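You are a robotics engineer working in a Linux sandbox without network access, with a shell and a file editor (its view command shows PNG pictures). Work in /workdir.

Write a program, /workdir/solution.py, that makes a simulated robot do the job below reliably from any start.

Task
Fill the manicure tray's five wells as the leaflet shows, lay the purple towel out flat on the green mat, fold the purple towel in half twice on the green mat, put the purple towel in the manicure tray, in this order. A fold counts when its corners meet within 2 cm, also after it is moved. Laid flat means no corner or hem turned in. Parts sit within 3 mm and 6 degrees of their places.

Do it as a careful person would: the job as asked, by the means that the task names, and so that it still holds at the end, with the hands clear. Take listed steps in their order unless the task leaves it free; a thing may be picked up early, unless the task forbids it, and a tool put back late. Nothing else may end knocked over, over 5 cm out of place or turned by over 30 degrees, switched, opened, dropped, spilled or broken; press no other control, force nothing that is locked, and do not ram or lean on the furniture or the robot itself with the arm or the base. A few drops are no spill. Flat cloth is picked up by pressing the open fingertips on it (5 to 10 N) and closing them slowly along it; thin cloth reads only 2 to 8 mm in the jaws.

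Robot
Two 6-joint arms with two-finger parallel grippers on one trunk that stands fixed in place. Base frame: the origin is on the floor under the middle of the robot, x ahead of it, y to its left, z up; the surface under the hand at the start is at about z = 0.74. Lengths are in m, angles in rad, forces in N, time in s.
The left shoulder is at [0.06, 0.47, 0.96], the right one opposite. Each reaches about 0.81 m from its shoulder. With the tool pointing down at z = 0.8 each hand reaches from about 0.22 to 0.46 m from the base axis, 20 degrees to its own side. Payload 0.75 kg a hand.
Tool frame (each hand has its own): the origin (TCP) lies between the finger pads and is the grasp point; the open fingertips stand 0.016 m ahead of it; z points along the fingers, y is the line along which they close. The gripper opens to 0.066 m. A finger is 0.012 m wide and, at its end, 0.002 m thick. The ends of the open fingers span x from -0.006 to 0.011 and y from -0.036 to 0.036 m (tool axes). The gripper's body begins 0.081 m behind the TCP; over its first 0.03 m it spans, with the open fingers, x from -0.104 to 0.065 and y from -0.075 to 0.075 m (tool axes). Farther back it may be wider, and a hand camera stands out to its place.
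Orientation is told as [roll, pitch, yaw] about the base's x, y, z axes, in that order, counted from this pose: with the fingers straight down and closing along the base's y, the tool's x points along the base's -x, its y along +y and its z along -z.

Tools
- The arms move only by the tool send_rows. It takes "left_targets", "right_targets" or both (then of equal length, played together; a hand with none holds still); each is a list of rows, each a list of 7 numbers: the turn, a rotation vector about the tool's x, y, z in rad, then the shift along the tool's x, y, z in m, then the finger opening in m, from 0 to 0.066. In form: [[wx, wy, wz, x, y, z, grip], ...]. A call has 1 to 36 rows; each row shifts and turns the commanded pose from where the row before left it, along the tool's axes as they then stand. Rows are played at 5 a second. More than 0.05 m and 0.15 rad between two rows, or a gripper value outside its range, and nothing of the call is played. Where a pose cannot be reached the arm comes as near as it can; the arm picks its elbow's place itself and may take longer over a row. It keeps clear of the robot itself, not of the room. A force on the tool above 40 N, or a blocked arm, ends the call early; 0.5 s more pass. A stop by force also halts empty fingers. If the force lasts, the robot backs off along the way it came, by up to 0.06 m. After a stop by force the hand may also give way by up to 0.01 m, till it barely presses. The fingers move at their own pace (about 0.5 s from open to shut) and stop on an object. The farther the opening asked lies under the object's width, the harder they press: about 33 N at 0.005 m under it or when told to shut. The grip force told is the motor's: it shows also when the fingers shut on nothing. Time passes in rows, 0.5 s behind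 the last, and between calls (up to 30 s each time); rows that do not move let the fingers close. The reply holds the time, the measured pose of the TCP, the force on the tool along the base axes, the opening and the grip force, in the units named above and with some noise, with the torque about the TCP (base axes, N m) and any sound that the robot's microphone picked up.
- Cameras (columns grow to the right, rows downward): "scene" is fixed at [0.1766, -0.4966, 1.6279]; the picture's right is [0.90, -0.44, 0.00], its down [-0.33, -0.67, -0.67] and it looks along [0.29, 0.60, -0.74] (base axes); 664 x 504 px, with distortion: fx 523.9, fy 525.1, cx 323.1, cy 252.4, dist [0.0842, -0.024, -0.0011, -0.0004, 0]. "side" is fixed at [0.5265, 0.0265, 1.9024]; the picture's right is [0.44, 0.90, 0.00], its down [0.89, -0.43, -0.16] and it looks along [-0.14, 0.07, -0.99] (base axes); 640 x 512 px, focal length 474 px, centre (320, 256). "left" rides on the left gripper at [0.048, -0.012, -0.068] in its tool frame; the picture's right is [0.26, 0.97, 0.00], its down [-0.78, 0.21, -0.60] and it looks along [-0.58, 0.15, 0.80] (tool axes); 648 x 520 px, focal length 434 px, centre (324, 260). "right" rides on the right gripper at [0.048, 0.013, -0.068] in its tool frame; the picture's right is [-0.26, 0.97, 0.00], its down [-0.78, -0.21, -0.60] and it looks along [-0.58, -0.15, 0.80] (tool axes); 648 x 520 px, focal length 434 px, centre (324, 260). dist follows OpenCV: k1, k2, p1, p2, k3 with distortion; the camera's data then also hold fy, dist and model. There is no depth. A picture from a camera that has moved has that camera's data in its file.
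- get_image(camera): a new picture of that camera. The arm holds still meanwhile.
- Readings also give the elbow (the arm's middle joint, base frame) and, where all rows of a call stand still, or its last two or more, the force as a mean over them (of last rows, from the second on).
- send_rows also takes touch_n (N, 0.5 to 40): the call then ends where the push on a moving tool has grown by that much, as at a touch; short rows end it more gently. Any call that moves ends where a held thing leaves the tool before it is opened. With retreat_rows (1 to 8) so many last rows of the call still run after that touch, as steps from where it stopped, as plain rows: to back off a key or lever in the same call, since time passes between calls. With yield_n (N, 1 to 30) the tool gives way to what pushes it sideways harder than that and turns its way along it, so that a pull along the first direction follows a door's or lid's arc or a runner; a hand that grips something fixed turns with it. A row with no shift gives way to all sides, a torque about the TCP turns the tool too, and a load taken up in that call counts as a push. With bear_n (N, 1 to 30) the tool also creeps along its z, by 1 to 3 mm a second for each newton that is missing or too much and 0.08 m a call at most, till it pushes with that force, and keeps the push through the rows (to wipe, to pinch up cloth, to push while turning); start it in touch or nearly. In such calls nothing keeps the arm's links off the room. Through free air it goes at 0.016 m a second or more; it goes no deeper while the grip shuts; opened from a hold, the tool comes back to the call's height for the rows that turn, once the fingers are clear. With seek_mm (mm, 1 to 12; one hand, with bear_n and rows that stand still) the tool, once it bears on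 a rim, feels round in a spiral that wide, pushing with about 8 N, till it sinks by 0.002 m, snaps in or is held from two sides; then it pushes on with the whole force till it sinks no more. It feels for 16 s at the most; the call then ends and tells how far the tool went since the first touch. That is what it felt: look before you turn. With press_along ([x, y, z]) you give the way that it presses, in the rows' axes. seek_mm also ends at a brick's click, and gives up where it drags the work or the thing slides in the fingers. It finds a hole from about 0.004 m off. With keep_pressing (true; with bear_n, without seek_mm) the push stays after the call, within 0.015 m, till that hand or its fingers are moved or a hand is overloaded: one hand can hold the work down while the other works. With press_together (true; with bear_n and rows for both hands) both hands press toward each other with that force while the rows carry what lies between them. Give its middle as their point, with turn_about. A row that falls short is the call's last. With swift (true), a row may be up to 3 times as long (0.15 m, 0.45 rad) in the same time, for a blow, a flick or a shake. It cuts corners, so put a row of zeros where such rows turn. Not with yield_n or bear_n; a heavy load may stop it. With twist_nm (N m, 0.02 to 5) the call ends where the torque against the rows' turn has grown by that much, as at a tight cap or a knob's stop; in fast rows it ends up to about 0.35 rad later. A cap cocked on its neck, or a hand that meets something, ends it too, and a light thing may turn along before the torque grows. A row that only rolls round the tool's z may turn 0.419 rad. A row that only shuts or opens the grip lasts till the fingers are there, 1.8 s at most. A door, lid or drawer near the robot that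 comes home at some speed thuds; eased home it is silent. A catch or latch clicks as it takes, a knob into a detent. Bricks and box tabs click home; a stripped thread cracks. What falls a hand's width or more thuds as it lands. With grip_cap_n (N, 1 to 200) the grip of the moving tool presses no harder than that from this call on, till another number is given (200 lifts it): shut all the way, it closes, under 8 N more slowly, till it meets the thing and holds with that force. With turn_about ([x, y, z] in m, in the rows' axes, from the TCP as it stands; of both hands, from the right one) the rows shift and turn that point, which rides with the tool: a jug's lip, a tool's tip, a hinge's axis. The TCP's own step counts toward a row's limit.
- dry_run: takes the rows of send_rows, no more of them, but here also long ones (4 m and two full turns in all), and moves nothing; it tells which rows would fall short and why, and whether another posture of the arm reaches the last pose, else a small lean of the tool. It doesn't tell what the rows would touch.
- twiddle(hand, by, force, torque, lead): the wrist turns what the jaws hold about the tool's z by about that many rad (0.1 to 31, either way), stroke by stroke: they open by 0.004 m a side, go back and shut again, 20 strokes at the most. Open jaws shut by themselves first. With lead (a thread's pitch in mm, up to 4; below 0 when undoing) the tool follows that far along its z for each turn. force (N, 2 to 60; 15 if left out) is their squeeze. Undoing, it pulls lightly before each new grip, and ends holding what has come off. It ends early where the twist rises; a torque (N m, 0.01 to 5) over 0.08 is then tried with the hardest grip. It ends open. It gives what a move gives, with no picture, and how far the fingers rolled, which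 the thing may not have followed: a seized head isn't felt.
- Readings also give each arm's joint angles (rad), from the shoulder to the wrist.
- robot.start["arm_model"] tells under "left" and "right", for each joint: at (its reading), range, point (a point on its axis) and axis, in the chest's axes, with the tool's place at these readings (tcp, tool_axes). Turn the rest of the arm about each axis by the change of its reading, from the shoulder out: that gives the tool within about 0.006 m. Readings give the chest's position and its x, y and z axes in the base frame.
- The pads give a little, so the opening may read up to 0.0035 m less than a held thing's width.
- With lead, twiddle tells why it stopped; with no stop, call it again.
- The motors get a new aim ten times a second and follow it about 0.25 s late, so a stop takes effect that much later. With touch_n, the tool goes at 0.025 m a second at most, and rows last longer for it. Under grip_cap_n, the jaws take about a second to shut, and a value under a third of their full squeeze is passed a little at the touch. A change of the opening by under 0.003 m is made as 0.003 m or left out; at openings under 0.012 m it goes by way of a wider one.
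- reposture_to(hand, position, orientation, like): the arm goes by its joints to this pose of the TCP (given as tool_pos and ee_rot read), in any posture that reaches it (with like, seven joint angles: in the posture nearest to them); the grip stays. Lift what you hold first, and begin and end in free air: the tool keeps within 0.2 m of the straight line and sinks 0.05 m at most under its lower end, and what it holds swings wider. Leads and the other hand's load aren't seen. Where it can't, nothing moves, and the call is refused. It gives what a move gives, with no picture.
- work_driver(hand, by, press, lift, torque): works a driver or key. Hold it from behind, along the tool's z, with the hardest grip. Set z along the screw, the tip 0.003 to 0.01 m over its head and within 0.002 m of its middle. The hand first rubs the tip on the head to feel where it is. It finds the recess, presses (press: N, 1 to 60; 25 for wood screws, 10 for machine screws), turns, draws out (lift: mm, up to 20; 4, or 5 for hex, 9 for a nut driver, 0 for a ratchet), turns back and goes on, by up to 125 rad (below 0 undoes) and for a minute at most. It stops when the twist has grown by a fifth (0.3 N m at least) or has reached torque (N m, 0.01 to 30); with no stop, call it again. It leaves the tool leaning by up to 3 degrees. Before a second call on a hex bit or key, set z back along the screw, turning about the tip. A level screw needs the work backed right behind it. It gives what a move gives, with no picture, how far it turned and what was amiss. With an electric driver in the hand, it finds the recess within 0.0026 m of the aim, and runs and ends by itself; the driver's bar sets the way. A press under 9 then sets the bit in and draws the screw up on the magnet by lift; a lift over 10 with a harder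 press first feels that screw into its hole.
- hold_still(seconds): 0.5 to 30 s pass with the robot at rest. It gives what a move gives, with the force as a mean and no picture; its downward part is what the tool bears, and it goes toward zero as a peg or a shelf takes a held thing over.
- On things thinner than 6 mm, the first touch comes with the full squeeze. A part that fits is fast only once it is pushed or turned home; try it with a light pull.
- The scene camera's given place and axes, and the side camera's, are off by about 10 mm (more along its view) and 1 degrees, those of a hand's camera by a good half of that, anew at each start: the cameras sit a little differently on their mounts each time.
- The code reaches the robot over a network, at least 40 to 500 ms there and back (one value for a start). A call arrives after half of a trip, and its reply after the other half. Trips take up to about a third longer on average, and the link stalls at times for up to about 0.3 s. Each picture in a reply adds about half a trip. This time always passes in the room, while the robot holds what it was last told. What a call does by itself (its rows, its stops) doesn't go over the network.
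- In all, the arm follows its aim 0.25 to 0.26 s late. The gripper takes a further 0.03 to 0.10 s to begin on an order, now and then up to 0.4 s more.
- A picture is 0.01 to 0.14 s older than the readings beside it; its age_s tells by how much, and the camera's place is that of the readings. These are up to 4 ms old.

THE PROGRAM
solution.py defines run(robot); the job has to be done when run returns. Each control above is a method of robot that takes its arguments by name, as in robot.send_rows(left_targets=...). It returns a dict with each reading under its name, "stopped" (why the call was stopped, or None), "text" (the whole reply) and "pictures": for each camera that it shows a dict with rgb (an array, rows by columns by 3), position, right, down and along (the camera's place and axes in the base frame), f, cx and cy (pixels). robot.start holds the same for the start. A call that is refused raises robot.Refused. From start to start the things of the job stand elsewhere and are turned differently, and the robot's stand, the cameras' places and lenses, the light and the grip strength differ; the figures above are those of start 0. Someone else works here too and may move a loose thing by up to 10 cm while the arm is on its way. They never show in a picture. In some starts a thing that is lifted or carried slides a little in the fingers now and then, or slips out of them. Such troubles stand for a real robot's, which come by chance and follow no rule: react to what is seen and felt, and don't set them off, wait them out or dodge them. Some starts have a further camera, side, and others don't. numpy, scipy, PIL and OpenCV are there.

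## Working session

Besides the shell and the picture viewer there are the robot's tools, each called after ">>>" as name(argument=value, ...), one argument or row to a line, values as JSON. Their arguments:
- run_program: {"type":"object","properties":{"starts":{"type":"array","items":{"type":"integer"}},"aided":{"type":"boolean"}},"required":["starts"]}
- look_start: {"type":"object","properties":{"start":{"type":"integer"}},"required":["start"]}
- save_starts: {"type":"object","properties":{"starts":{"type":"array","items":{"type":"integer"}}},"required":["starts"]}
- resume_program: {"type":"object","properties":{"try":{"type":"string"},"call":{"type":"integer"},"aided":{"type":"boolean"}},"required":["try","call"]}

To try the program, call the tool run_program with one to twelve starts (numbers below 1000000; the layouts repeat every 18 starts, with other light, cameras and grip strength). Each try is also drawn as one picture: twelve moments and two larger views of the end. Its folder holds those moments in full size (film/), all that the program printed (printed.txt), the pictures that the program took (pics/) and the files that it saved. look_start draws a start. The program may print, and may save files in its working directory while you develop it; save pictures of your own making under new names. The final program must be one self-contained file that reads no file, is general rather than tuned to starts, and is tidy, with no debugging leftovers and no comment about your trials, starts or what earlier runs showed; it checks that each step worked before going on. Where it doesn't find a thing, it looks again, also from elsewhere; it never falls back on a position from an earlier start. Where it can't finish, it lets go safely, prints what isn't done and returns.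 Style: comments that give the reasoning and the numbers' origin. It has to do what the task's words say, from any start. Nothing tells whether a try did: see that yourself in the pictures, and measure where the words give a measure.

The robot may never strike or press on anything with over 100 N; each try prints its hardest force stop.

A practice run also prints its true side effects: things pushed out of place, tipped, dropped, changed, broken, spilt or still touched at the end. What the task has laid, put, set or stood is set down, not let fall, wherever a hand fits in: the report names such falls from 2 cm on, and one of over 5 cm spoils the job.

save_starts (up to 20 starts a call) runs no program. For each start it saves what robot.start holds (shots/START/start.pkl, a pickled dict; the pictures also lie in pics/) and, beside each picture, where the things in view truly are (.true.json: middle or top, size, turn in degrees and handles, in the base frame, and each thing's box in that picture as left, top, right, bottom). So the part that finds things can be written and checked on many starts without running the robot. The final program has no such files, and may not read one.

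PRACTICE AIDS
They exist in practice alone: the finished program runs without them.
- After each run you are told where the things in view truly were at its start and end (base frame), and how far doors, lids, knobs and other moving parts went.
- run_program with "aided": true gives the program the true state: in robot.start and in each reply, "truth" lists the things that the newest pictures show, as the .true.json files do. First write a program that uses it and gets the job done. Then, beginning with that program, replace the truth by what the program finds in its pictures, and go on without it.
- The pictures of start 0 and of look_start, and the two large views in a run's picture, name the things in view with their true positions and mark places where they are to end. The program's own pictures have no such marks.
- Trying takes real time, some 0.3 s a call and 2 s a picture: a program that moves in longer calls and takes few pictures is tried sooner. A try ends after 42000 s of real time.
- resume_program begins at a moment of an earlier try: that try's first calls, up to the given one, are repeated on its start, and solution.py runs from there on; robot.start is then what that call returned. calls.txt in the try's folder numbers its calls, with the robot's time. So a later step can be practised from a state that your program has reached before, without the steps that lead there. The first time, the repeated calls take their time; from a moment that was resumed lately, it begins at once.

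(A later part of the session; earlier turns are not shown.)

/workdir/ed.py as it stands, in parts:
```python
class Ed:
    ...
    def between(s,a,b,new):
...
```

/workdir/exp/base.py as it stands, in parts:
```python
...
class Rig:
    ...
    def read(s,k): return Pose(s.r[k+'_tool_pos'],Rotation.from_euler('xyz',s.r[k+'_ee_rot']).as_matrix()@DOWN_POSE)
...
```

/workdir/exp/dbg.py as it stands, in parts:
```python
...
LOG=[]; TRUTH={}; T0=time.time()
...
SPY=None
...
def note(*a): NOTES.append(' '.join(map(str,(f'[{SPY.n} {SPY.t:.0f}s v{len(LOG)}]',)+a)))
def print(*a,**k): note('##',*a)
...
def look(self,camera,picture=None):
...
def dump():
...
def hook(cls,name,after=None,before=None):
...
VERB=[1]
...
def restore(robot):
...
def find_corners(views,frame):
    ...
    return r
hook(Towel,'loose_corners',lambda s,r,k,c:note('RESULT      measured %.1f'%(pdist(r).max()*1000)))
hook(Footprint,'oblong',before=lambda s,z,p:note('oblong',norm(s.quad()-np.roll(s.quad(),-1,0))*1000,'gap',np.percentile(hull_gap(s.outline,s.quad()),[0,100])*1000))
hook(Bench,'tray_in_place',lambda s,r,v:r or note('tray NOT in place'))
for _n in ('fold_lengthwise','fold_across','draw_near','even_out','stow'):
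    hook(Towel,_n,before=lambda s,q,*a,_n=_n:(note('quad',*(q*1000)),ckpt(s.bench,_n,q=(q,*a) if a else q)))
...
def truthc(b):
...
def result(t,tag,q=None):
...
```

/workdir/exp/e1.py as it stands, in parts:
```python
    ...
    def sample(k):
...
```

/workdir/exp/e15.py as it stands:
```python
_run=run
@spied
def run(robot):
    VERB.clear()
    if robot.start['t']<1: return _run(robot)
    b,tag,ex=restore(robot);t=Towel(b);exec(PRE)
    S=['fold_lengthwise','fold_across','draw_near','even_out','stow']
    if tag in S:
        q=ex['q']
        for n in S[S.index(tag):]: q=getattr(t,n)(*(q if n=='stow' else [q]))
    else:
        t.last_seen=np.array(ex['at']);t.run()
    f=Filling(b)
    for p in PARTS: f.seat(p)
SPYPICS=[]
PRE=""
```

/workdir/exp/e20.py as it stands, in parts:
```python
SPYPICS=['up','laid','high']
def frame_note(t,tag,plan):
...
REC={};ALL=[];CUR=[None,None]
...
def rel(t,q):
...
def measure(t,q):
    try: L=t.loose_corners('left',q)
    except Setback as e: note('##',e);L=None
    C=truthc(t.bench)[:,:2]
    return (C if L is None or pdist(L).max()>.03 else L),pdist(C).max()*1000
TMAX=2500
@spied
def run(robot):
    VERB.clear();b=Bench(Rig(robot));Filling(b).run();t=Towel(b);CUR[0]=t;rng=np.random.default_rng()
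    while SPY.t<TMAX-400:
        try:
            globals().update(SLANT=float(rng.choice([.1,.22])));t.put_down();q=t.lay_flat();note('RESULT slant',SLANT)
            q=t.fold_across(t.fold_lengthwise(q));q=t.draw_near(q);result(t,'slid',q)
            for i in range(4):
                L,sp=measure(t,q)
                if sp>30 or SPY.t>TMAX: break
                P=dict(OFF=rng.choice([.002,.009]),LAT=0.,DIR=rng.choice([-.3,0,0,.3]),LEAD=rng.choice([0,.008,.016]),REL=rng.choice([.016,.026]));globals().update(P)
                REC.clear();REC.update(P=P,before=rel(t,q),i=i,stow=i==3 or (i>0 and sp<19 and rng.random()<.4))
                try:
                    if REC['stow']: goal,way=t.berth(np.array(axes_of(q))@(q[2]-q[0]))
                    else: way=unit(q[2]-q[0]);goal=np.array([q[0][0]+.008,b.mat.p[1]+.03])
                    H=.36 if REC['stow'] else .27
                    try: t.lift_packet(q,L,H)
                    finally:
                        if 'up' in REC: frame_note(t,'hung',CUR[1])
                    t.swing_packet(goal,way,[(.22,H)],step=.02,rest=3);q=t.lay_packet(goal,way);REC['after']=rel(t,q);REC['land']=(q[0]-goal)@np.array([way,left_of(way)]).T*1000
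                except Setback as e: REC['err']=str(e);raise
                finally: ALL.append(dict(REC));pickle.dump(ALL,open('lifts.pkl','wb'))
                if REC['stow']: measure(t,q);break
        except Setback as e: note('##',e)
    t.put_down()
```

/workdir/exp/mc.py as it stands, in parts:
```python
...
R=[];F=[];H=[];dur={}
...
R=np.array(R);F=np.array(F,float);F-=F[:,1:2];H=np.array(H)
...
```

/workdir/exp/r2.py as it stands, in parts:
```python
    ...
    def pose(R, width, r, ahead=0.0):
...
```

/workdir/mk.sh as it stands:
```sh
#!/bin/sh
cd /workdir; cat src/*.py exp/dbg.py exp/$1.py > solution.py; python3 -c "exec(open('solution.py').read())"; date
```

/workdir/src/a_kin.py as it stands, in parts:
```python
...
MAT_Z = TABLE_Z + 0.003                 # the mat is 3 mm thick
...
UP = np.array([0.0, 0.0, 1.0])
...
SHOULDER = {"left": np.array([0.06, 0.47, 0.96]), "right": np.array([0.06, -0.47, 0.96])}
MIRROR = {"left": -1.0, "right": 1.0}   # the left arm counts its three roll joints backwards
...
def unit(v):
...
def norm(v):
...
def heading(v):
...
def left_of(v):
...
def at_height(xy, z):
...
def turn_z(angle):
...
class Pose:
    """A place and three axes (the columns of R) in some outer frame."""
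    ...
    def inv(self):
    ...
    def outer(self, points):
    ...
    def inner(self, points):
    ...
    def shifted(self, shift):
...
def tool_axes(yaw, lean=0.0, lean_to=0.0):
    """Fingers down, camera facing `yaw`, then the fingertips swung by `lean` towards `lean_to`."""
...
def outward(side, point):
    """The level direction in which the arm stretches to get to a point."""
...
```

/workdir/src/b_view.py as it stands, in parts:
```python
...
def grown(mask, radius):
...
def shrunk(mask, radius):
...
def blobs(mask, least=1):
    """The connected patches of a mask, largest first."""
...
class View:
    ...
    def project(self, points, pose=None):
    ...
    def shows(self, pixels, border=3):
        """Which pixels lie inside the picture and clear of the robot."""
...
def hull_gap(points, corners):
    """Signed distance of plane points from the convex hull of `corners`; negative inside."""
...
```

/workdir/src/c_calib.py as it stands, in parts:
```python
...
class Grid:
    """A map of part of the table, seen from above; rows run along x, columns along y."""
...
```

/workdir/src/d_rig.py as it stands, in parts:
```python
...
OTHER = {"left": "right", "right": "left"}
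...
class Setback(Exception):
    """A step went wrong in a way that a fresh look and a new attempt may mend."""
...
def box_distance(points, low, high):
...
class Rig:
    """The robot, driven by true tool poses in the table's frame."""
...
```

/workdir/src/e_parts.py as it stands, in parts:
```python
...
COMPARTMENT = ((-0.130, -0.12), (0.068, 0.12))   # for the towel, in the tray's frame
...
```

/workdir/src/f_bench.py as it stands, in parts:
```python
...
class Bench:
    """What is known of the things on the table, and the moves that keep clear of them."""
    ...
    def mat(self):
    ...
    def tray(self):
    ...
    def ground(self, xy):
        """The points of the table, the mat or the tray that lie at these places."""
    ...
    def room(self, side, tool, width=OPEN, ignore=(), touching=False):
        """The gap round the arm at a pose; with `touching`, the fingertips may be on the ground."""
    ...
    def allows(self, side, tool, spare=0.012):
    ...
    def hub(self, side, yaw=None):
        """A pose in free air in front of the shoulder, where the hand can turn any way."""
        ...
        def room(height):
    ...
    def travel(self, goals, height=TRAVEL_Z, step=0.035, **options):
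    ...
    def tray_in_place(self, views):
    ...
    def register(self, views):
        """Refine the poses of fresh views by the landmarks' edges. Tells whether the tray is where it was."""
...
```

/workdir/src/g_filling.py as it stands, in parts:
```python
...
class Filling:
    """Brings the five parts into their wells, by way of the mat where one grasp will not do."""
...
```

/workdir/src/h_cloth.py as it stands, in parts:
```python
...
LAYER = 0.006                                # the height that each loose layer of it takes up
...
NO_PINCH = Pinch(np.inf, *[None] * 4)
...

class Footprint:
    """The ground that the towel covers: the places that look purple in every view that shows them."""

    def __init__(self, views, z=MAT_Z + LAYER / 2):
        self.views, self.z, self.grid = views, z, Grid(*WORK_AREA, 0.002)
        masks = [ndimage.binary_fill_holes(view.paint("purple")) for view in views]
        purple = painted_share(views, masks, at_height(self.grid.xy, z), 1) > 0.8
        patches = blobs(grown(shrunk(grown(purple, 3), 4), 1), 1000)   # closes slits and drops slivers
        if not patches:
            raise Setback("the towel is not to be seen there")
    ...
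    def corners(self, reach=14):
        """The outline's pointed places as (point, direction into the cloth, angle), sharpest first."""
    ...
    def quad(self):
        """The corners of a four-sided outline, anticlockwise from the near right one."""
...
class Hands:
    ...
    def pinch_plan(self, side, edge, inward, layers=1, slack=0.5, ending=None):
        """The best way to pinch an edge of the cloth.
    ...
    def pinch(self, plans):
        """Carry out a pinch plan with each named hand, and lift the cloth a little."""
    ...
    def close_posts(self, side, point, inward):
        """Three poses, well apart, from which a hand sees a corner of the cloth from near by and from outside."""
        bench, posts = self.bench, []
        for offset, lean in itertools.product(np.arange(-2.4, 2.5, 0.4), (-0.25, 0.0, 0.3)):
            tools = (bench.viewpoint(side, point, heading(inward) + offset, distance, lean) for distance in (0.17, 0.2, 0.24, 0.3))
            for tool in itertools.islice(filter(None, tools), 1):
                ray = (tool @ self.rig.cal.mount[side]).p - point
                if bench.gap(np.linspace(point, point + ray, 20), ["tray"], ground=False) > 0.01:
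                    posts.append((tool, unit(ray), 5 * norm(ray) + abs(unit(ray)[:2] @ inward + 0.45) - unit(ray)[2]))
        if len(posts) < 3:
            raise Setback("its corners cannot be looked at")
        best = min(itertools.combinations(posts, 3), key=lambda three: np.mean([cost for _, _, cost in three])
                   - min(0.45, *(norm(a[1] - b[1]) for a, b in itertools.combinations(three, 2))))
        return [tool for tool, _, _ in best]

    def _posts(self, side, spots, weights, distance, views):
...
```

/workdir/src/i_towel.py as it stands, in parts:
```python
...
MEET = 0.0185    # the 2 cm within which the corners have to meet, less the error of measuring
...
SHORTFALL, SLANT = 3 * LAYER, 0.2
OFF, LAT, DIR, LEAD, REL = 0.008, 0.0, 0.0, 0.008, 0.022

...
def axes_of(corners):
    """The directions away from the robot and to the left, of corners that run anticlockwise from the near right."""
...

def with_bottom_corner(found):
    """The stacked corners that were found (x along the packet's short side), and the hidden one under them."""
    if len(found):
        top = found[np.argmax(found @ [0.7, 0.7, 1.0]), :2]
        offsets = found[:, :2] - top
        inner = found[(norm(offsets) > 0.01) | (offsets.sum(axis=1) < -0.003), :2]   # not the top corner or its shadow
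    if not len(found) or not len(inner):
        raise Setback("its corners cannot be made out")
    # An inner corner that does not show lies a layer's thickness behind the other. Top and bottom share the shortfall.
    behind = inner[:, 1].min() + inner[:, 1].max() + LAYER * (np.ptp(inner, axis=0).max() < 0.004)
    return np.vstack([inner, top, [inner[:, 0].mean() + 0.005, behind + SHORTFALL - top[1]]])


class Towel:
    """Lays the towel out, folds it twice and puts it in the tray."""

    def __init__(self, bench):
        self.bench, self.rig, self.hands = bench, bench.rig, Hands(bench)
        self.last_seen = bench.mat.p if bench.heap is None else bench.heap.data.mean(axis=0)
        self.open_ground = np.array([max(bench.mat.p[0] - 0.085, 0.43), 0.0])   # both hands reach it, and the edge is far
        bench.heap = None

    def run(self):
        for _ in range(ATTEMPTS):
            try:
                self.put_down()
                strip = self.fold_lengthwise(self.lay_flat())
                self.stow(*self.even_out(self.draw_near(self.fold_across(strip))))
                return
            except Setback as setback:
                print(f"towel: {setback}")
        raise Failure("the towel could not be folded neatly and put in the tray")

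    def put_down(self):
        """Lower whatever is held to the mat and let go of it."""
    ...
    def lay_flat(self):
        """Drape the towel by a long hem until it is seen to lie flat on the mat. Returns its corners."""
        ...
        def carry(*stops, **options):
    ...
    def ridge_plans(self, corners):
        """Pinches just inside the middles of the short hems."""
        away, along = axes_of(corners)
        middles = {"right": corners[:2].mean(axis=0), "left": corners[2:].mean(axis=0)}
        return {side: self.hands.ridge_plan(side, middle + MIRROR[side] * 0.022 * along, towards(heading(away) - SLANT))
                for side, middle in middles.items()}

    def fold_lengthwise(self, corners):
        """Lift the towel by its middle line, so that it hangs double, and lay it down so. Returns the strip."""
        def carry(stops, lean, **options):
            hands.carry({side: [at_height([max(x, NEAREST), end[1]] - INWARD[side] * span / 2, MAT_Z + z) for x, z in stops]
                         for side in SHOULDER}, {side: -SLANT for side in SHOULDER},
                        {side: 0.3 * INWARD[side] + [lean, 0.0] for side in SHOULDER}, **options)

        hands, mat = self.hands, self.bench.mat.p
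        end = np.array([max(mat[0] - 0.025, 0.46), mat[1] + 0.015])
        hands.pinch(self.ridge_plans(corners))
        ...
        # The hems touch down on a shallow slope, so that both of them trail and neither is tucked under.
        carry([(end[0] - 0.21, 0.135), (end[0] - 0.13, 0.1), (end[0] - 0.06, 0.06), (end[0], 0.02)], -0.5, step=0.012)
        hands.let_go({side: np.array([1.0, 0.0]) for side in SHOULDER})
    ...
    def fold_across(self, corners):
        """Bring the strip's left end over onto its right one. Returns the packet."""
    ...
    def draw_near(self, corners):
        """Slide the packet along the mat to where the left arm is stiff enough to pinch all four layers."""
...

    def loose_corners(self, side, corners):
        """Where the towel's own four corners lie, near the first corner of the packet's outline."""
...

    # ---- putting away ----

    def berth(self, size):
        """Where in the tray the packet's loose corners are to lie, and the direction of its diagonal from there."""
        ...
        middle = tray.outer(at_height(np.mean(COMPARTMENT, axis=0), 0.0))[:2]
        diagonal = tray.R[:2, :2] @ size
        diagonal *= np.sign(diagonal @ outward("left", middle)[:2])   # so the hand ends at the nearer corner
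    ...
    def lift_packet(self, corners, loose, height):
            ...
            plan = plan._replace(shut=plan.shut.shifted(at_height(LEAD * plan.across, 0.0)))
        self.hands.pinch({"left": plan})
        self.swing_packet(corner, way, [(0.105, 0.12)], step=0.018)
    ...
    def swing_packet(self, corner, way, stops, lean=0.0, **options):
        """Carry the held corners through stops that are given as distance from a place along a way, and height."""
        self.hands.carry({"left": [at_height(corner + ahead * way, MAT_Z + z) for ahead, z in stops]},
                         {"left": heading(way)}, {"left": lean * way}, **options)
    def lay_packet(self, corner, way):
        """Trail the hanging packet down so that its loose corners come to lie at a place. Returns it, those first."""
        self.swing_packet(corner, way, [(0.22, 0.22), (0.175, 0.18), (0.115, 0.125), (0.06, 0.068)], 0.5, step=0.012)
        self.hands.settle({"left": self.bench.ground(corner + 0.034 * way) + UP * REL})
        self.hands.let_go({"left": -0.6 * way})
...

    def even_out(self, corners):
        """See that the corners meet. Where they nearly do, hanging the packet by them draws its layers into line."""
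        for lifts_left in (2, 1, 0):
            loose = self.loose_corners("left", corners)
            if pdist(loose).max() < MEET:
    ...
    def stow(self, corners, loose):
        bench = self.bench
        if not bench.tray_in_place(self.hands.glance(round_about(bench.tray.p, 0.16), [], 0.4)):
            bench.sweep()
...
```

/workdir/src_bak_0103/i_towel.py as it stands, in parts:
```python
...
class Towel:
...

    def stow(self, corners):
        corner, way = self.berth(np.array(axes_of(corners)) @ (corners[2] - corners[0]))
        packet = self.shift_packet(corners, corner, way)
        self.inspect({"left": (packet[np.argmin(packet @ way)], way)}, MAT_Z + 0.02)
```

```bash
cd /workdir && sed -n '1,/^R=np.array(R)/p' exp/mc.py > exp/mc1.py && cat >> exp/mc1.py <<'E'
for r in R[np.argsort(R[:,8])]: print(' '.join('%g'%round(x,1) for x in r),end=' | ')
X=np.vstack([R[:,[2,8]],R[:,[5,8]]])-[0,500];y=np.r_[R[:,3],R[:,6]];X=np.c_[X,np.ones(len(X))];c=np.linalg.lstsq(X,y)[0];print('\n',c.tolist(),(y-X@c).std(),y.std(),np.sqrt(np.diag(np.linalg.inv(X.T@X))*(y-X@c).var()).tolist())
E
python3 - < exp/mc1.py; grep -h -A12 "CKPT fold_lengthwise" runs/091_start54/notes.txt | head -11 | cut -c1-200;  grep -h -A12 "CKPT fold_lengthwise" runs/091_start57/notes.txt | head -11 | cut -c1-200
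```

```text
1 0.2 7.5 14 2 6 3 2 457.2 | -1 0.2 10.5 5 11 10.5 12 10 459 | -1 0.2 6.5 14 9 7.5 13 6 460 | 1 0.1 15 16 1 11.5 10 -1 460.2 | 1 0.2 12 9 4 10.5 14 2 460.2 | -1 0.2 15.5 13 11 13 22 10 460.8 | 1 0.2 7 6 1 6 4 7 462 | -1 0.1 5 13 3 8 15 3 463 | 1 0.2 10.5 7 -3 11 7 2 464.8 | -1 0.1 5.5 10 1 7 7 5 465.2 | -1 0.1 6 6 4 11 9 1 467 | -1 0.2 6 10 3 10 5 7 469 | -1 0.2 18 14 20 12 3 5 475.5 | -1 0.2 6.5 9 1 1 3 4 501.2 | -1 0.2 1 13 6 1 4 10 506 | -1 0.2 12 8 5 8 6 10 508 | -1 0.1 -1 5 2 6 1 2 509.5 | -1 0.2 4.5 4 4 -3 4 6 510.2 | -1 0.1 6.5 4 3 3.5 2 4 512 | 1 0.2 7.5 3 1 4 6 4 515.8 | 1 0.2 8.5 4 6 8 10 6 516.2 | 1 0.1 -3 5 -2 5.5 3 0 516.8 | -1 0.2 8 1 6 4 6 7 517.5 | -1 0.2 6 1 8 1 6 9 518.5 | -1 0.2 -1.5 9 5 3.5 2 6 522 | 1 0.2 4.5 -3 5 9.5 2 4 524 | -1 0.2 5.5 9 4 6.5 5 6 524.5 | 1 0.2 9.5 2 5 10 5 8 536.8 | 1 0.1 6.5 4 -1 7 0 -2 539.8 | 1 0.2 8 3 4 12.5 3 5 541.8 | 1 0.1 8.5 2 3 5.5 6 6 545 | 1 0.2 8.5 6 3 4 5 2 545.8 | -1 0.1 4.5 -4 7 5 3 9 546.8 | -1 0.2 6 -4 7 6 3 11 548 | -1 0.1 5.5 6 -1 11 1 4 549.2 | 1 0.2 2.5 3 2 5 3 6 550.2 | -1 0.2 9.5 6 4 -0.5 -2 6 551 | 
 [0.16969212736580022, -0.08742819791594236, 5.263887444232352] 3.606342312982632 4.843496614994116 [0.11069604466895376, 0.013482375646955602, 0.8896798603300653]
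[393 639s v138] CKPT fold_lengthwise
[401 652s v138]    down r w34.9 nip[473 -16   9] miss[ -4  -7 -17] l w35.0 nip[461 325   6] miss[-2  1 -9] 
[402 655s v138]    shut r w4.1 nip[474 -14   9] miss[ -6  -9 -17] l w4.2 nip[465 324   6] miss[-5  2 -9] 
[405 657s v140]    up r w4.0 nip[465 -22  35] miss[ 3 -1 12] l w4.2 nip[455 325  39] miss[4 2 8] 341,-46,6 331,347,6 579,358,9 594,-37,10 open 0.89 top 53
[406 662s v140]    hung l w4.0 nip[231 352 178] miss[-1  3  0] r w4.0 nip[231   9 171] miss[-1 -1  7] 
[408 669s v140]    open l w21.8 nip[459 351  25] miss[ 1  4 -2] r w21.8 nip[461  11  29] miss[-1 -3 -6] 
[413 676s v142] footprint 0.0587 473,367:98 479,-7:101 334,-17:106 356,375:107 | 333,-19,6 324,376,8 339,379,6 346,-16,7 open 0.51 top 22
[416 680s v144] footprint 0.0587 471,369:92 479,-7:101 336,-19:106 330,369:108 | 333,-19,6 324,376,8 339,379,6 346,-16,7 open 0.51 top 22
[416 680s v144] oblong [149.8 385.  143.5 396.8] gap [-14.1  16.6]
[416 680s v144] RESULT fold1 A 13,3 B 15,3 | 12,2,7 -1,0,6 -2,395,8 13,397,6 | 150,6 147,391 3,397 turn 1
[416 680s v144] quad [332.7 -21.5] [482.2 -12.9] [473. 372.] [329.6 375.3]
[467 774s v159] CKPT fold_lengthwise
[474 788s v159]    down r w35.9 nip[ 552 -120    6] miss[ -5  -3 -14] l w36.3 nip[546 227   6] miss[ -4   1 -12] 
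[475 791s v159]    shut r w4.3 nip[ 554 -120    6] miss[ -7  -4 -14] l w4.3 nip[549 226   6] miss[ -7   2 -12] 
[478 793s v161]    up r w4.3 nip[ 545 -125   33] miss[ 1  1 14] l w4.3 nip[538 231  31] miss[ 4 -2 16] 665,260,10 675,-136,6 422,-143,9 416,250,6 open 0.89 top 44
[479 798s v161]    hung l w4.3 nip[295 260 175] miss[-1 -5  3] r w3.9 nip[295 -92 174] miss[-2 -3  4] 
[481 805s v161]    open l w21.8 nip[533 255  21] miss[0 1 2] r w21.8 nip[534 -91  25] miss[ 0 -3 -2] 
[486 813s v163] footprint 0.0578 545,271:98 551,-105:107 408,273:108 420,-121:109 | 407,284,6 413,-111,8 417,-118,15 404,275,11 open 0.51 top 19
[490 823s v165] footprint 0.0575 547,271:95 551,-105:104 416,-119:106 408,271:110 | 407,284,6 413,-111,8 417,-118,15 404,275,11 open 0.51 top 19
[493 827s v167] footprint 0.0570 547,271:95 549,-107:102 416,-119:106 408,271:110 | 407,284,6 413,-111,8 417,-118,15 404,275,11 open 0.51 top 19
[493 827s v167] oblong [141.9 385.7 146.2 400.3] gap [-14.4  14.3]
[493 827s v167] RESULT fold1 A -4,7 B 3,9 | -2,8,8 2,1,15 -4,394,11 0,403,6 | 142,9 144,395 -2,400 turn 1
```

```bash
cd /workdir && cp -r src bak_src_0500 && python3 - <<'E'
from ed import Ed
with Ed('h_cloth.py') as r:
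    r('''class Footprint:
''','''def bottom_corner(views, frame, ground):
    """The corner of the lowest layer in that frame: the tip of the patch of ground that no view shows bare."""
    spots = Grid((-0.02, -0.02), (0.06, 0.06), 0.0005).xy
    floor = ground(frame.outer([0.04, 0.04, 0.0]))[2]
    points, votes = at_height(frame.outer(at_height(spots, 0.0)), floor + 0.0015), []
    for view in views:
        pixels, rays = view.project(points), view.pose.p - points
        # A ray that has left the compartment by the time it is as high as the brim is cut off by it.
        seen = view.shows(pixels) & (np.abs(ground(points + rays * 0.016 / rays[..., 2:])[..., 2] - floor) < 0.003)
        # Even in the shade and in the ground's glow the cloth has more blue than green; mat and wood have less.
        votes.append(seen * np.sign(sample(view.rgb, pixels) @ [0.0, -1.05, 1.0]))
    patches = blobs(grown(shrunk((np.min(votes, axis=0) >= 0) & (np.max(votes, axis=0) > 0), 2), 2), 1000)
    if not patches:
        raise Setback("its bottom corner is not to be seen")
    covered = spots[patches[0]]
    return covered[np.argsort(covered.sum(axis=1))[:10]].mean(axis=0) - 0.001   # blur rounds the tip off by that much


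class Footprint:
''')
    r('''        return [tool for tool, _, _ in best]
''','''        return [(side, tool) for tool, _, _ in best]

    def low_posts(self, point, inward):
        """Hands and poses that look in under the layers at a corner: about along each hem, and in between."""
        def posts(bearing):
            # At a slope of 0.42 rad the view just clears the tray's brim. The window is the angle from the fingers.
            for slope, side, off, window, distance in itertools.product(
                    (0.42, 0.52, 0.62), SHOULDER, (0.0, -0.2, 0.2, -0.35, 0.35), (0.4, 0.6), (0.16, 0.2)):
                R = tool_axes(bearing + off, np.pi / 2 - slope - window, bearing + off)
                ray = distance * unit([-np.tan(window), -0.1 * MIRROR[side], 1.0])
                tool = Pose(point - R @ (ray + self.rig.cal.mount[side].p), R)
                if self.bench.allows(side, tool, 0.02) and self.bench.room(side, tool) > 0.018:
                    yield side, tool

        return [post for off in (-1.0, 0.0, 1.0) for post in itertools.islice(posts(heading(inward) + off), 1)]
''')
with Ed('i_towel.py') as r:
    r('OFF, LAT, DIR, LEAD, REL = 0.008, 0.0, 0.0, 0.008, 0.022','SHIFT, ENDZ, DIP, LEAN, BULGE = 0.0, 0.02, 0.0, 0.5, 0.0')
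    r.between('def with_bottom_corner(found):','class Towel:','')
    r('self.stow(*self.even_out(self.draw_near(self.fold_across(strip))))','self.stow(self.draw_near(self.fold_across(strip)))')
    r('middle + MIRROR[side] * 0.022 * along,','middle + MIRROR[side] * 0.022 * along + SHIFT * away,')
    r('carry([(end[0] - 0.21, 0.135), (end[0] - 0.13, 0.1), (end[0] - 0.06, 0.06), (end[0], 0.02)], -0.5, step=0.012)','carry([(end[0] - 0.21 - 2 * DIP, 0.135 - DIP), (end[0] - 0.13, 0.1), (end[0] - 0.06, 0.06), (end[0], ENDZ)], -0.5, step=0.012)')
    r.between('    def loose_corners(self, side, corners):','    # ---- putting away','''    def loose_corners(self, corners):
        """Where the towel's own four corners lie, near the first corner of the packet's outline; the bottom one last."""
        bench, views = self.bench, []
        foot, inward = bench.ground(corners[0]), unit(corners[2] - corners[0])
        frame = Pose(foot + UP * 3 * LAYER, turn_z(heading(axes_of(corners)[0])))
        for side, tool in (self.hands.close_posts("left", frame.p, inward)
                           + self.hands.low_posts(foot + at_height(0.012 * inward, 0.003), inward)):
            bench.travel({side: tool, OTHER[side]: bench.hub(OTHER[side])}, MAT_Z + 0.14, rest=1)
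            views.append(self.rig.look(side))
        bench.register(views)
        found, bottom = find_corners(views[:3], frame), bottom_corner(views, frame, bench.ground)
        upper = found[found[:, 2] > -2 * LAYER]
        upper = upper[np.argsort(upper @ [0.7, 0.7, 1.0]), :2]
        # Top and bottom share the shortfall. If half of that is missing, the top corner was overlooked.
        if len(upper) < 2 or upper[-1, 1] + bottom[1] - 2 * upper[:-1, 1].min() < SHORTFALL / 2:
            raise Setback("its corners cannot be made out")
        return frame.outer(at_height(np.vstack([upper, bottom]), 0.0))[:, :2]

''')
    r.between('''        diagonal = tray.R[:2, :2] @ size''','''        self.hands.pinch({"left": plan})''','''        axes = tray.R[:2, :2] * np.sign(tray.R[:2, :2] @ size @ outward("left", middle)[:2])   # loose corners nearest
        # Most of the spare room goes to their side, so that they can be seen over the brim.
        return middle + axes @ (0.35 * (np.ptp(COMPARTMENT, axis=0) - size) - size / 2), unit(axes @ size)

    def lift_packet(self, corners, loose, height):
        """Lift the packet by its four loose corners, which keeps them together, until it hangs."""
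        way, middle = unit(corners[2] - corners[0]), (loose.mean(axis=0) + loose[-1]) / 2
        corner = middle + way * ((loose - middle) @ way).min()
        plan = self.hands.pinch_plan("left", corner + 0.01 * way, way, 4, 0.25)
        if plan is not NO_PINCH:
            plan = plan._replace(shut=plan.shut.shifted(at_height(0.008 * plan.across, 0.0)))
''')
    r('''        self.hands.carry({"left": [at_height(corner + ahead * way, MAT_Z + z) for ahead, z in stops]},''','''        self.hands.carry({"left": [at_height(corner + ahead * way - left_of(way) * (lean != 0) * BULGE * np.interp(z, [0.02, 0.12, 0.22], [0, 1, 0]), MAT_Z + z) for ahead, z in stops]},''')
    r('(0.06, 0.068)], 0.5, step=0.012)','(0.06, 0.068)], LEAN, step=0.012)')
    r('UP * REL','UP * 0.022')
    r.between('    def even_out(self, corners):','        if not bench.tray_in_place(self.hands.glance','''    def stow(self, corners):
        bench = self.bench
        loose = self.loose_corners(corners)
        if pdist(loose).max() > MEET:
            raise Setback("its corners do not meet")
''')
    r('self.loose_corners("left", corners)','self.loose_corners(corners)')
s=open('exp/dbg.py').read()
s=s.replace("'draw_near','even_out','stow')","'draw_near','stow')").replace("lambda s,r,k,c:note('RESULT      measured","lambda s,r,c:note('RESULT      measured")
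s+='''
_bc=bottom_corner;INSP=[]
def bottom_corner(views,frame,ground):
    b=ground.__self__
    if 'order' in TRUTH: INSP.append(dict(v=[v.idx for v in views],frame=(frame.p,frame.R),T=frame.inner(truthc(b)[TRUTH['order']]),x=b.cal.x.copy(),slot=b.cal.slot));pickle.dump(INSP,open('insp.pkl','wb'))
    r=_bc(views,frame,ground);note('bottom',r*1000,'views',*['%s%d/%d'%(v.camera[0],np.degrees(heading(-frame.inner(v.pose.p))),np.degrees(np.arcsin(unit(frame.inner(v.pose.p)+[0,0,.018])[2]))) for v in views]);return r
'''
open('exp/dbg.py','w').write(s)
s=open('exp/e15.py').read().replace(",'even_out'","").replace("(*(q if n=='stow' else [q]))","(q)");open('exp/e15.py','w').write(s)
s=open('exp/e20.py').read().replace("t.loose_corners('left',q)","t.loose_corners(q)")
s=s[:s.index('TMAX=')]+'''TMAX=2500
def lifts(t,q,rng,n=3):
    b=t.bench
    for i in range(n):
        L,sp=measure(t,q)
        if sp>24 or SPY.t>TMAX: break
        P=dict(LEAN=rng.choice([.15,.5]),BULGE=rng.choice([0,.04]));globals().update(P);note('RESULT P',*P.values())
        REC.clear();REC.update(P=P,before=rel(t,q),i=i,stow=i==n-1 or rng.random()<.45)
        try:
            if REC['stow']: goal,way=t.berth(np.array(axes_of(q))@(q[2]-q[0]))
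            else: way=unit(q[2]-q[0]);goal=np.array([q[0][0]+.008,b.mat.p[1]+.03])
            H=.36 if REC['stow'] else .27
            t.lift_packet(q,L,H)
            t.swing_packet(goal,way,[(.22,H)],step=.02,rest=3);q=t.lay_packet(goal,way);REC['after']=rel(t,q);REC['land']=(q[0]-goal)@np.array([way,left_of(way)]).T*1000
            if REC['stow']: note('RESULT brim',box_distance(b.tray.inner(at_height(q,0.))[:,:2],*COMPARTMENT)*1000)
        except Setback as e: REC['err']=str(e);raise
        finally: ALL.append(dict(REC));pickle.dump(ALL,open('lifts.pkl','wb'))
        if REC['stow']: measure(t,q);break
hook(Footprint,'oblong',before=lambda s,z,p:REC.update(sides=norm(s.quad()-np.roll(s.quad(),-1,0))*1000,gap=np.percentile(hull_gap(s.outline,s.quad()),[0,100])*1000,fv=len(LOG)))
@spied
def run(robot):
    VERB.clear();rng=np.random.default_rng()
    if robot.start['t']>1:
        b,tag,ex=restore(robot);t=Towel(b);CUR[0]=t;q=t.draw_near(ex['q'][0]);result(t,'slid',q)
        class R:
            choice=lambda s,a:{.15:.15,0:.04}[a[0]]
        return lifts(t,q,R(),1)
    b=Bench(Rig(robot));Filling(b).run();t=Towel(b);CUR[0]=t
    while SPY.t<TMAX-400:
        try:
            P=dict(SHIFT=rng.choice([0,-.008]),ENDZ=rng.choice([.022,.014]),DIP=rng.choice([0,.012]));globals().update(P);t.put_down();q=t.lay_flat();note('RESULT F',*P.values())
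            q=t.fold_across(t.fold_lengthwise(q));q=t.draw_near(q);result(t,'slid',q);lifts(t,q,rng)
        except Setback as e: note('##',str(e)[:90])
    t.put_down()
'''
open('exp/e22.py','w').write(s.replace("SPYPICS=['up','laid','high']","SPYPICS=['high']"))
E
./mk.sh e22
```

```text
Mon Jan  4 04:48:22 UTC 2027
```

>>> resume_program(
  try="066_start38",
  call=457,
  aided=true,
)

```text
start 38: the program ran to its end; ended at 976 s after 60 calls; force stops 0; side effects: none; picture: runs/099_start38/film.png
truly, at the start (base frame, m): manicure tray middle [0.6, 0.459, 0.751], turned 2.0 degrees; red polish bottle middle [0.36, 0.207, 0.775], turned -31.0 degrees; remover bottle middle [0.385, 0.361, 0.789], turned 8.0 degrees; cuticle cream jar middle [0.405, 0.465, 0.76], turned -149.0 degrees; pink polish bottle middle [0.385, -0.377, 0.775], turned -110.0 degrees; nail buffer block middle [0.378, -0.27, 0.785], turned 90.0 degrees; purple towel middle [0.584, -0.3, 0.762], its own corners [[0.534, -0.203, 0.743], [0.549, -0.337, 0.742], [0.652, -0.415, 0.743], [0.621, -0.148, 0.747]], 28% lying open; green mat top [0.561, 0.07, 0.743], turned 90.0 degrees; manicure tray top [0.568, 0.458, 0.746], turned 92.0 degrees
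truly, at the end (base frame, m): manicure tray middle [0.598, 0.459, 0.751], turned 3.0 degrees; red polish bottle middle [0.704, 0.408, 0.783], turned -88.0 degrees; remover bottle middle [0.697, 0.563, 0.797], turned -88.0 degrees; cuticle cream jar middle [0.702, 0.461, 0.768], turned 80.0 degrees; pink polish bottle middle [0.706, 0.36, 0.783], turned -87.0 degrees; nail buffer block middle [0.699, 0.514, 0.793], turned 4.0 degrees; purple towel middle [0.585, 0.44, 0.763], its own corners [[0.5, 0.385, 0.75], [0.502, 0.369, 0.757], [0.502, 0.382, 0.767], [0.512, 0.391, 0.749]], 23% lying open; green mat top [0.561, 0.07, 0.743], turned 90.0 degrees; manicure tray top [0.567, 0.458, 0.746], turned 93.0 degrees; purple round bead middle [0.506, -0.59, 0.753], turned -90.0 degrees; white round bead middle [0.556, -0.54, 0.753], turned -90.0 degrees; black round bead middle [0.556, -0.59, 0.753], turned -90.0 degrees; gold flat bead middle [0.606, -0.54, 0.75], turned -90.0 degrees; manicure tray leaflet middle [0.9, 0.128, 0.873], turned -95.0 degrees; red round bead middle [0.606, -0.59, 0.753], turned -90.0 degrees
ile "solution.py", line 2733, in g
    r=f(self,*a,**k)
  File "solution.py", line 2008, in oblong
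    raise Setback("it does not lie neatly folded")
<run_path>.Setback: it does not lie neatly folded

[60 976s v17] end real 504 cpu 6 MB 249
```

```bash
cd /workdir; cat $(ls -d runs/* | tail -1)/notes.txt | grep -v footprint | cut -c1-160 | head -50; nproc; uptime
```

```text
[0 0s v0] restored stow 852.5 852.6 0.0010000000000000009
[2 0s v2] quad [ 398.4 -118.2] [ 546.5 -104.4] [538.9  84.9] [387.8  86. ]
[2 0s v2] CKPT draw_near
[17 878s v4] oblong [148.6 198.  148.  202.2] gap [-4.2  1.7]
[17 878s v4] RESULT slid A 4,3 B 1,16 B-A 4,1 SPREAD 16 | 3,8,6 -1,5,15 4,0,29 5,16,29 | 149,-2 148,196 0,202 turn 1
[29 905s v10] corners -1,5,13 6,16,24 4,16,31 2,-1,28
[29 905s v10] bottom [2.4 6.9] views l51/69 l-5/60 l104/60 l-1/28 l47/29 r109/29
[29 905s v10] RESULT      measured 17.5
[29 905s v10] RESULT P 0.15 0.04
[43 930s v13]    w 9.2
[47 944s v14]    w 9.2
[48 949s v14]    w 9.2
[49 956s v14]    w 9.2
[51 959s v14]    laid l w9.2 nip[534 404  30] miss[-2 -1 -2] 
[52 960s v14]    open l w27.4 nip[534 404  29] miss[-2 -1 -1] 
[60 976s v17] oblong [141.3 196.6 141.4 147.5] gap [-10.2  22.2]
[60 976s v17]  t.swing_packet(goal,way,[(.22,H)],step=.02,rest=3);q=t.lay_packet(goal,way);REC['after']=rel(t,q);REC['land']=(q[0]-goal)@np.array([way,left_of(w
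                                                         ~~~~~~~~~~~~^^^^^^^^^^
  File "solution.py", line 2733, in g
    r=f(self,*a,**k)
  File "solution.py", line 2628, in lay_packet
    corners = self.see_packet(corner + 0.125 * way)
  File "solution.py", line 2569, in see_packet
    return self.see(round_about(middle, 0.12), 0.28, MAT_Z + 2 * LAYER).oblong(TOWEL / 2, 0.012)
           ~~~~~~~~~~~~~~~~~~~~~~~~~~~~~~~~~~~~~~~~~~~~~~~~~~~~~~~~~~~~~~~~~~~^^^^^^^^^^^^^^^^^^
  File "solution.py", line 2733, in g
    r=f(self,*a,**k)
  File "solution.py", line 2733, in g
    r=f(self,*a,**k)
  File "solution.py", line 2008, in oblong
    raise Setback("it does not lie neatly folded")
<run_path>.Setback: it does not lie neatly folded

[60 976s v17] end real 504 cpu 6 MB 249
2
 04:57:34 up  8:29,  0 users,  load average: 0.03, 0.02, 0.00
```

```bash
cd /workdir && ls && wc -l src/*.py && cat exp/e22.py && cat mk.sh
```

```text
bak_src_0500
dev.py
ed.py
exp
f2.sh
last.sh
mk.sh
mont.py
n.sh
nip.py
pics
queue.txt
rect.py
res.sh
runs
shots
show.py
solution.py
src
src_bak_0103
start0
sum.sh
v
variant
w2.pkl
widths.py
zoom.py
   181 src/a_kin.py
   215 src/b_view.py
   261 src/c_calib.py
   202 src/d_rig.py
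   275 src/e_parts.py
   277 src/f_bench.py
   434 src/g_filling.py
   431 src/h_cloth.py
   372 src/i_towel.py
    25 src/j_job.py
  2673 total
SPYPICS=['high']
def frame_note(t,tag,plan):
    t.rig.look('left');a=plan.across;T=t.rig.tool('left');s=np.sign(T.R[:2,1]@a);toe=T.outer(NIP-[0,s*t.rig.width('left')/2,0])
    D=(truthc(t.bench)[TRUTH['order']]-toe)*1000;D[:,:2]=D[:,:2]@np.array([a,left_of(a)]).T
    REC[tag]=dict(D=D,w=t.rig.width('left')*1000,z=(toe[2]-MAT_Z)*1000,v=len(LOG)-1,toe=toe)
REC={};ALL=[];CUR=[None,None]
_sp=Hands.spy
def spy(s,tag,sides):
    if CUR[1] and tag in('down','shut','up'): frame_note(CUR[0],tag,CUR[1])
    else: _sp(s,tag,sides)
Hands.spy=spy
hook(Hands,'pinch',before=lambda s,p:CUR.__setitem__(1,p.get('left') if p.get('left') and (p['left'].opening or 0)>.06 else None))
def rel(t,q):
    ax=np.array(axes_of(q));return (truthc(t.bench)[TRUTH['order'],:2]-q[0])@ax.T*1000
def measure(t,q):
    try: L=t.loose_corners(q)
    except Setback as e: note('##',e);L=None
    C=truthc(t.bench)[:,:2]
    return (C if L is None or pdist(L).max()>.03 else L),pdist(C).max()*1000
TMAX=2500
def lifts(t,q,rng,n=3):
    b=t.bench
    for i in range(n):
        L,sp=measure(t,q)
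        if sp>24 or SPY.t>TMAX: break
        P=dict(LEAN=rng.choice([.15,.5]),BULGE=rng.choice([0,.04]));globals().update(P);note('RESULT P',*P.values())
        REC.clear();REC.update(P=P,before=rel(t,q),i=i,stow=i==n-1 or rng.random()<.45)
        try:
            if REC['stow']: goal,way=t.berth(np.array(axes_of(q))@(q[2]-q[0]))
            else: way=unit(q[2]-q[0]);goal=np.array([q[0][0]+.008,b.mat.p[1]+.03])
            H=.36 if REC['stow'] else .27
            t.lift_packet(q,L,H)
            t.swing_packet(goal,way,[(.22,H)],step=.02,rest=3);q=t.lay_packet(goal,way);REC['after']=rel(t,q);REC['land']=(q[0]-goal)@np.array([way,left_of(way)]).T*1000
            if REC['stow']: note('RESULT brim',box_distance(b.tray.inner(at_height(q,0.))[:,:2],*COMPARTMENT)*1000)
        except Setback as e: REC['err']=str(e);raise
        finally: ALL.append(dict(REC));pickle.dump(ALL,open('lifts.pkl','wb'))
        if REC['stow']: measure(t,q);break
hook(Footprint,'oblong',before=lambda s,z,p:REC.update(sides=norm(s.quad()-np.roll(s.quad(),-1,0))*1000,gap=np.percentile(hull_gap(s.outline,s.quad()),[0,100])*1000,fv=len(LOG)))
@spied
def run(robot):
    VERB.clear();rng=np.random.default_rng()
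    if robot.start['t']>1:
        b,tag,ex=restore(robot);t=Towel(b);CUR[0]=t;q=t.draw_near(ex['q'][0]);result(t,'slid',q)
        class R:
            choice=lambda s,a:{.15:.15,0:.04}[a[0]]
        return lifts(t,q,R(),1)
    b=Bench(Rig(robot));Filling(b).run();t=Towel(b);CUR[0]=t
    while SPY.t<TMAX-400:
        try:
            P=dict(SHIFT=rng.choice([0,-.008]),ENDZ=rng.choice([.022,.014]),DIP=rng.choice([0,.012]));globals().update(P);t.put_down();q=t.lay_flat();note('RESULT F',*P.values())
            q=t.fold_across(t.fold_lengthwise(q));q=t.draw_near(q);result(t,'slid',q);lifts(t,q,rng)
        except Setback as e: note('##',str(e)[:90])
    t.put_down()
#!/bin/sh
cd /workdir; cat src/*.py exp/dbg.py exp/$1.py > solution.py; python3 -c "exec(open('solution.py').read())"; date
```

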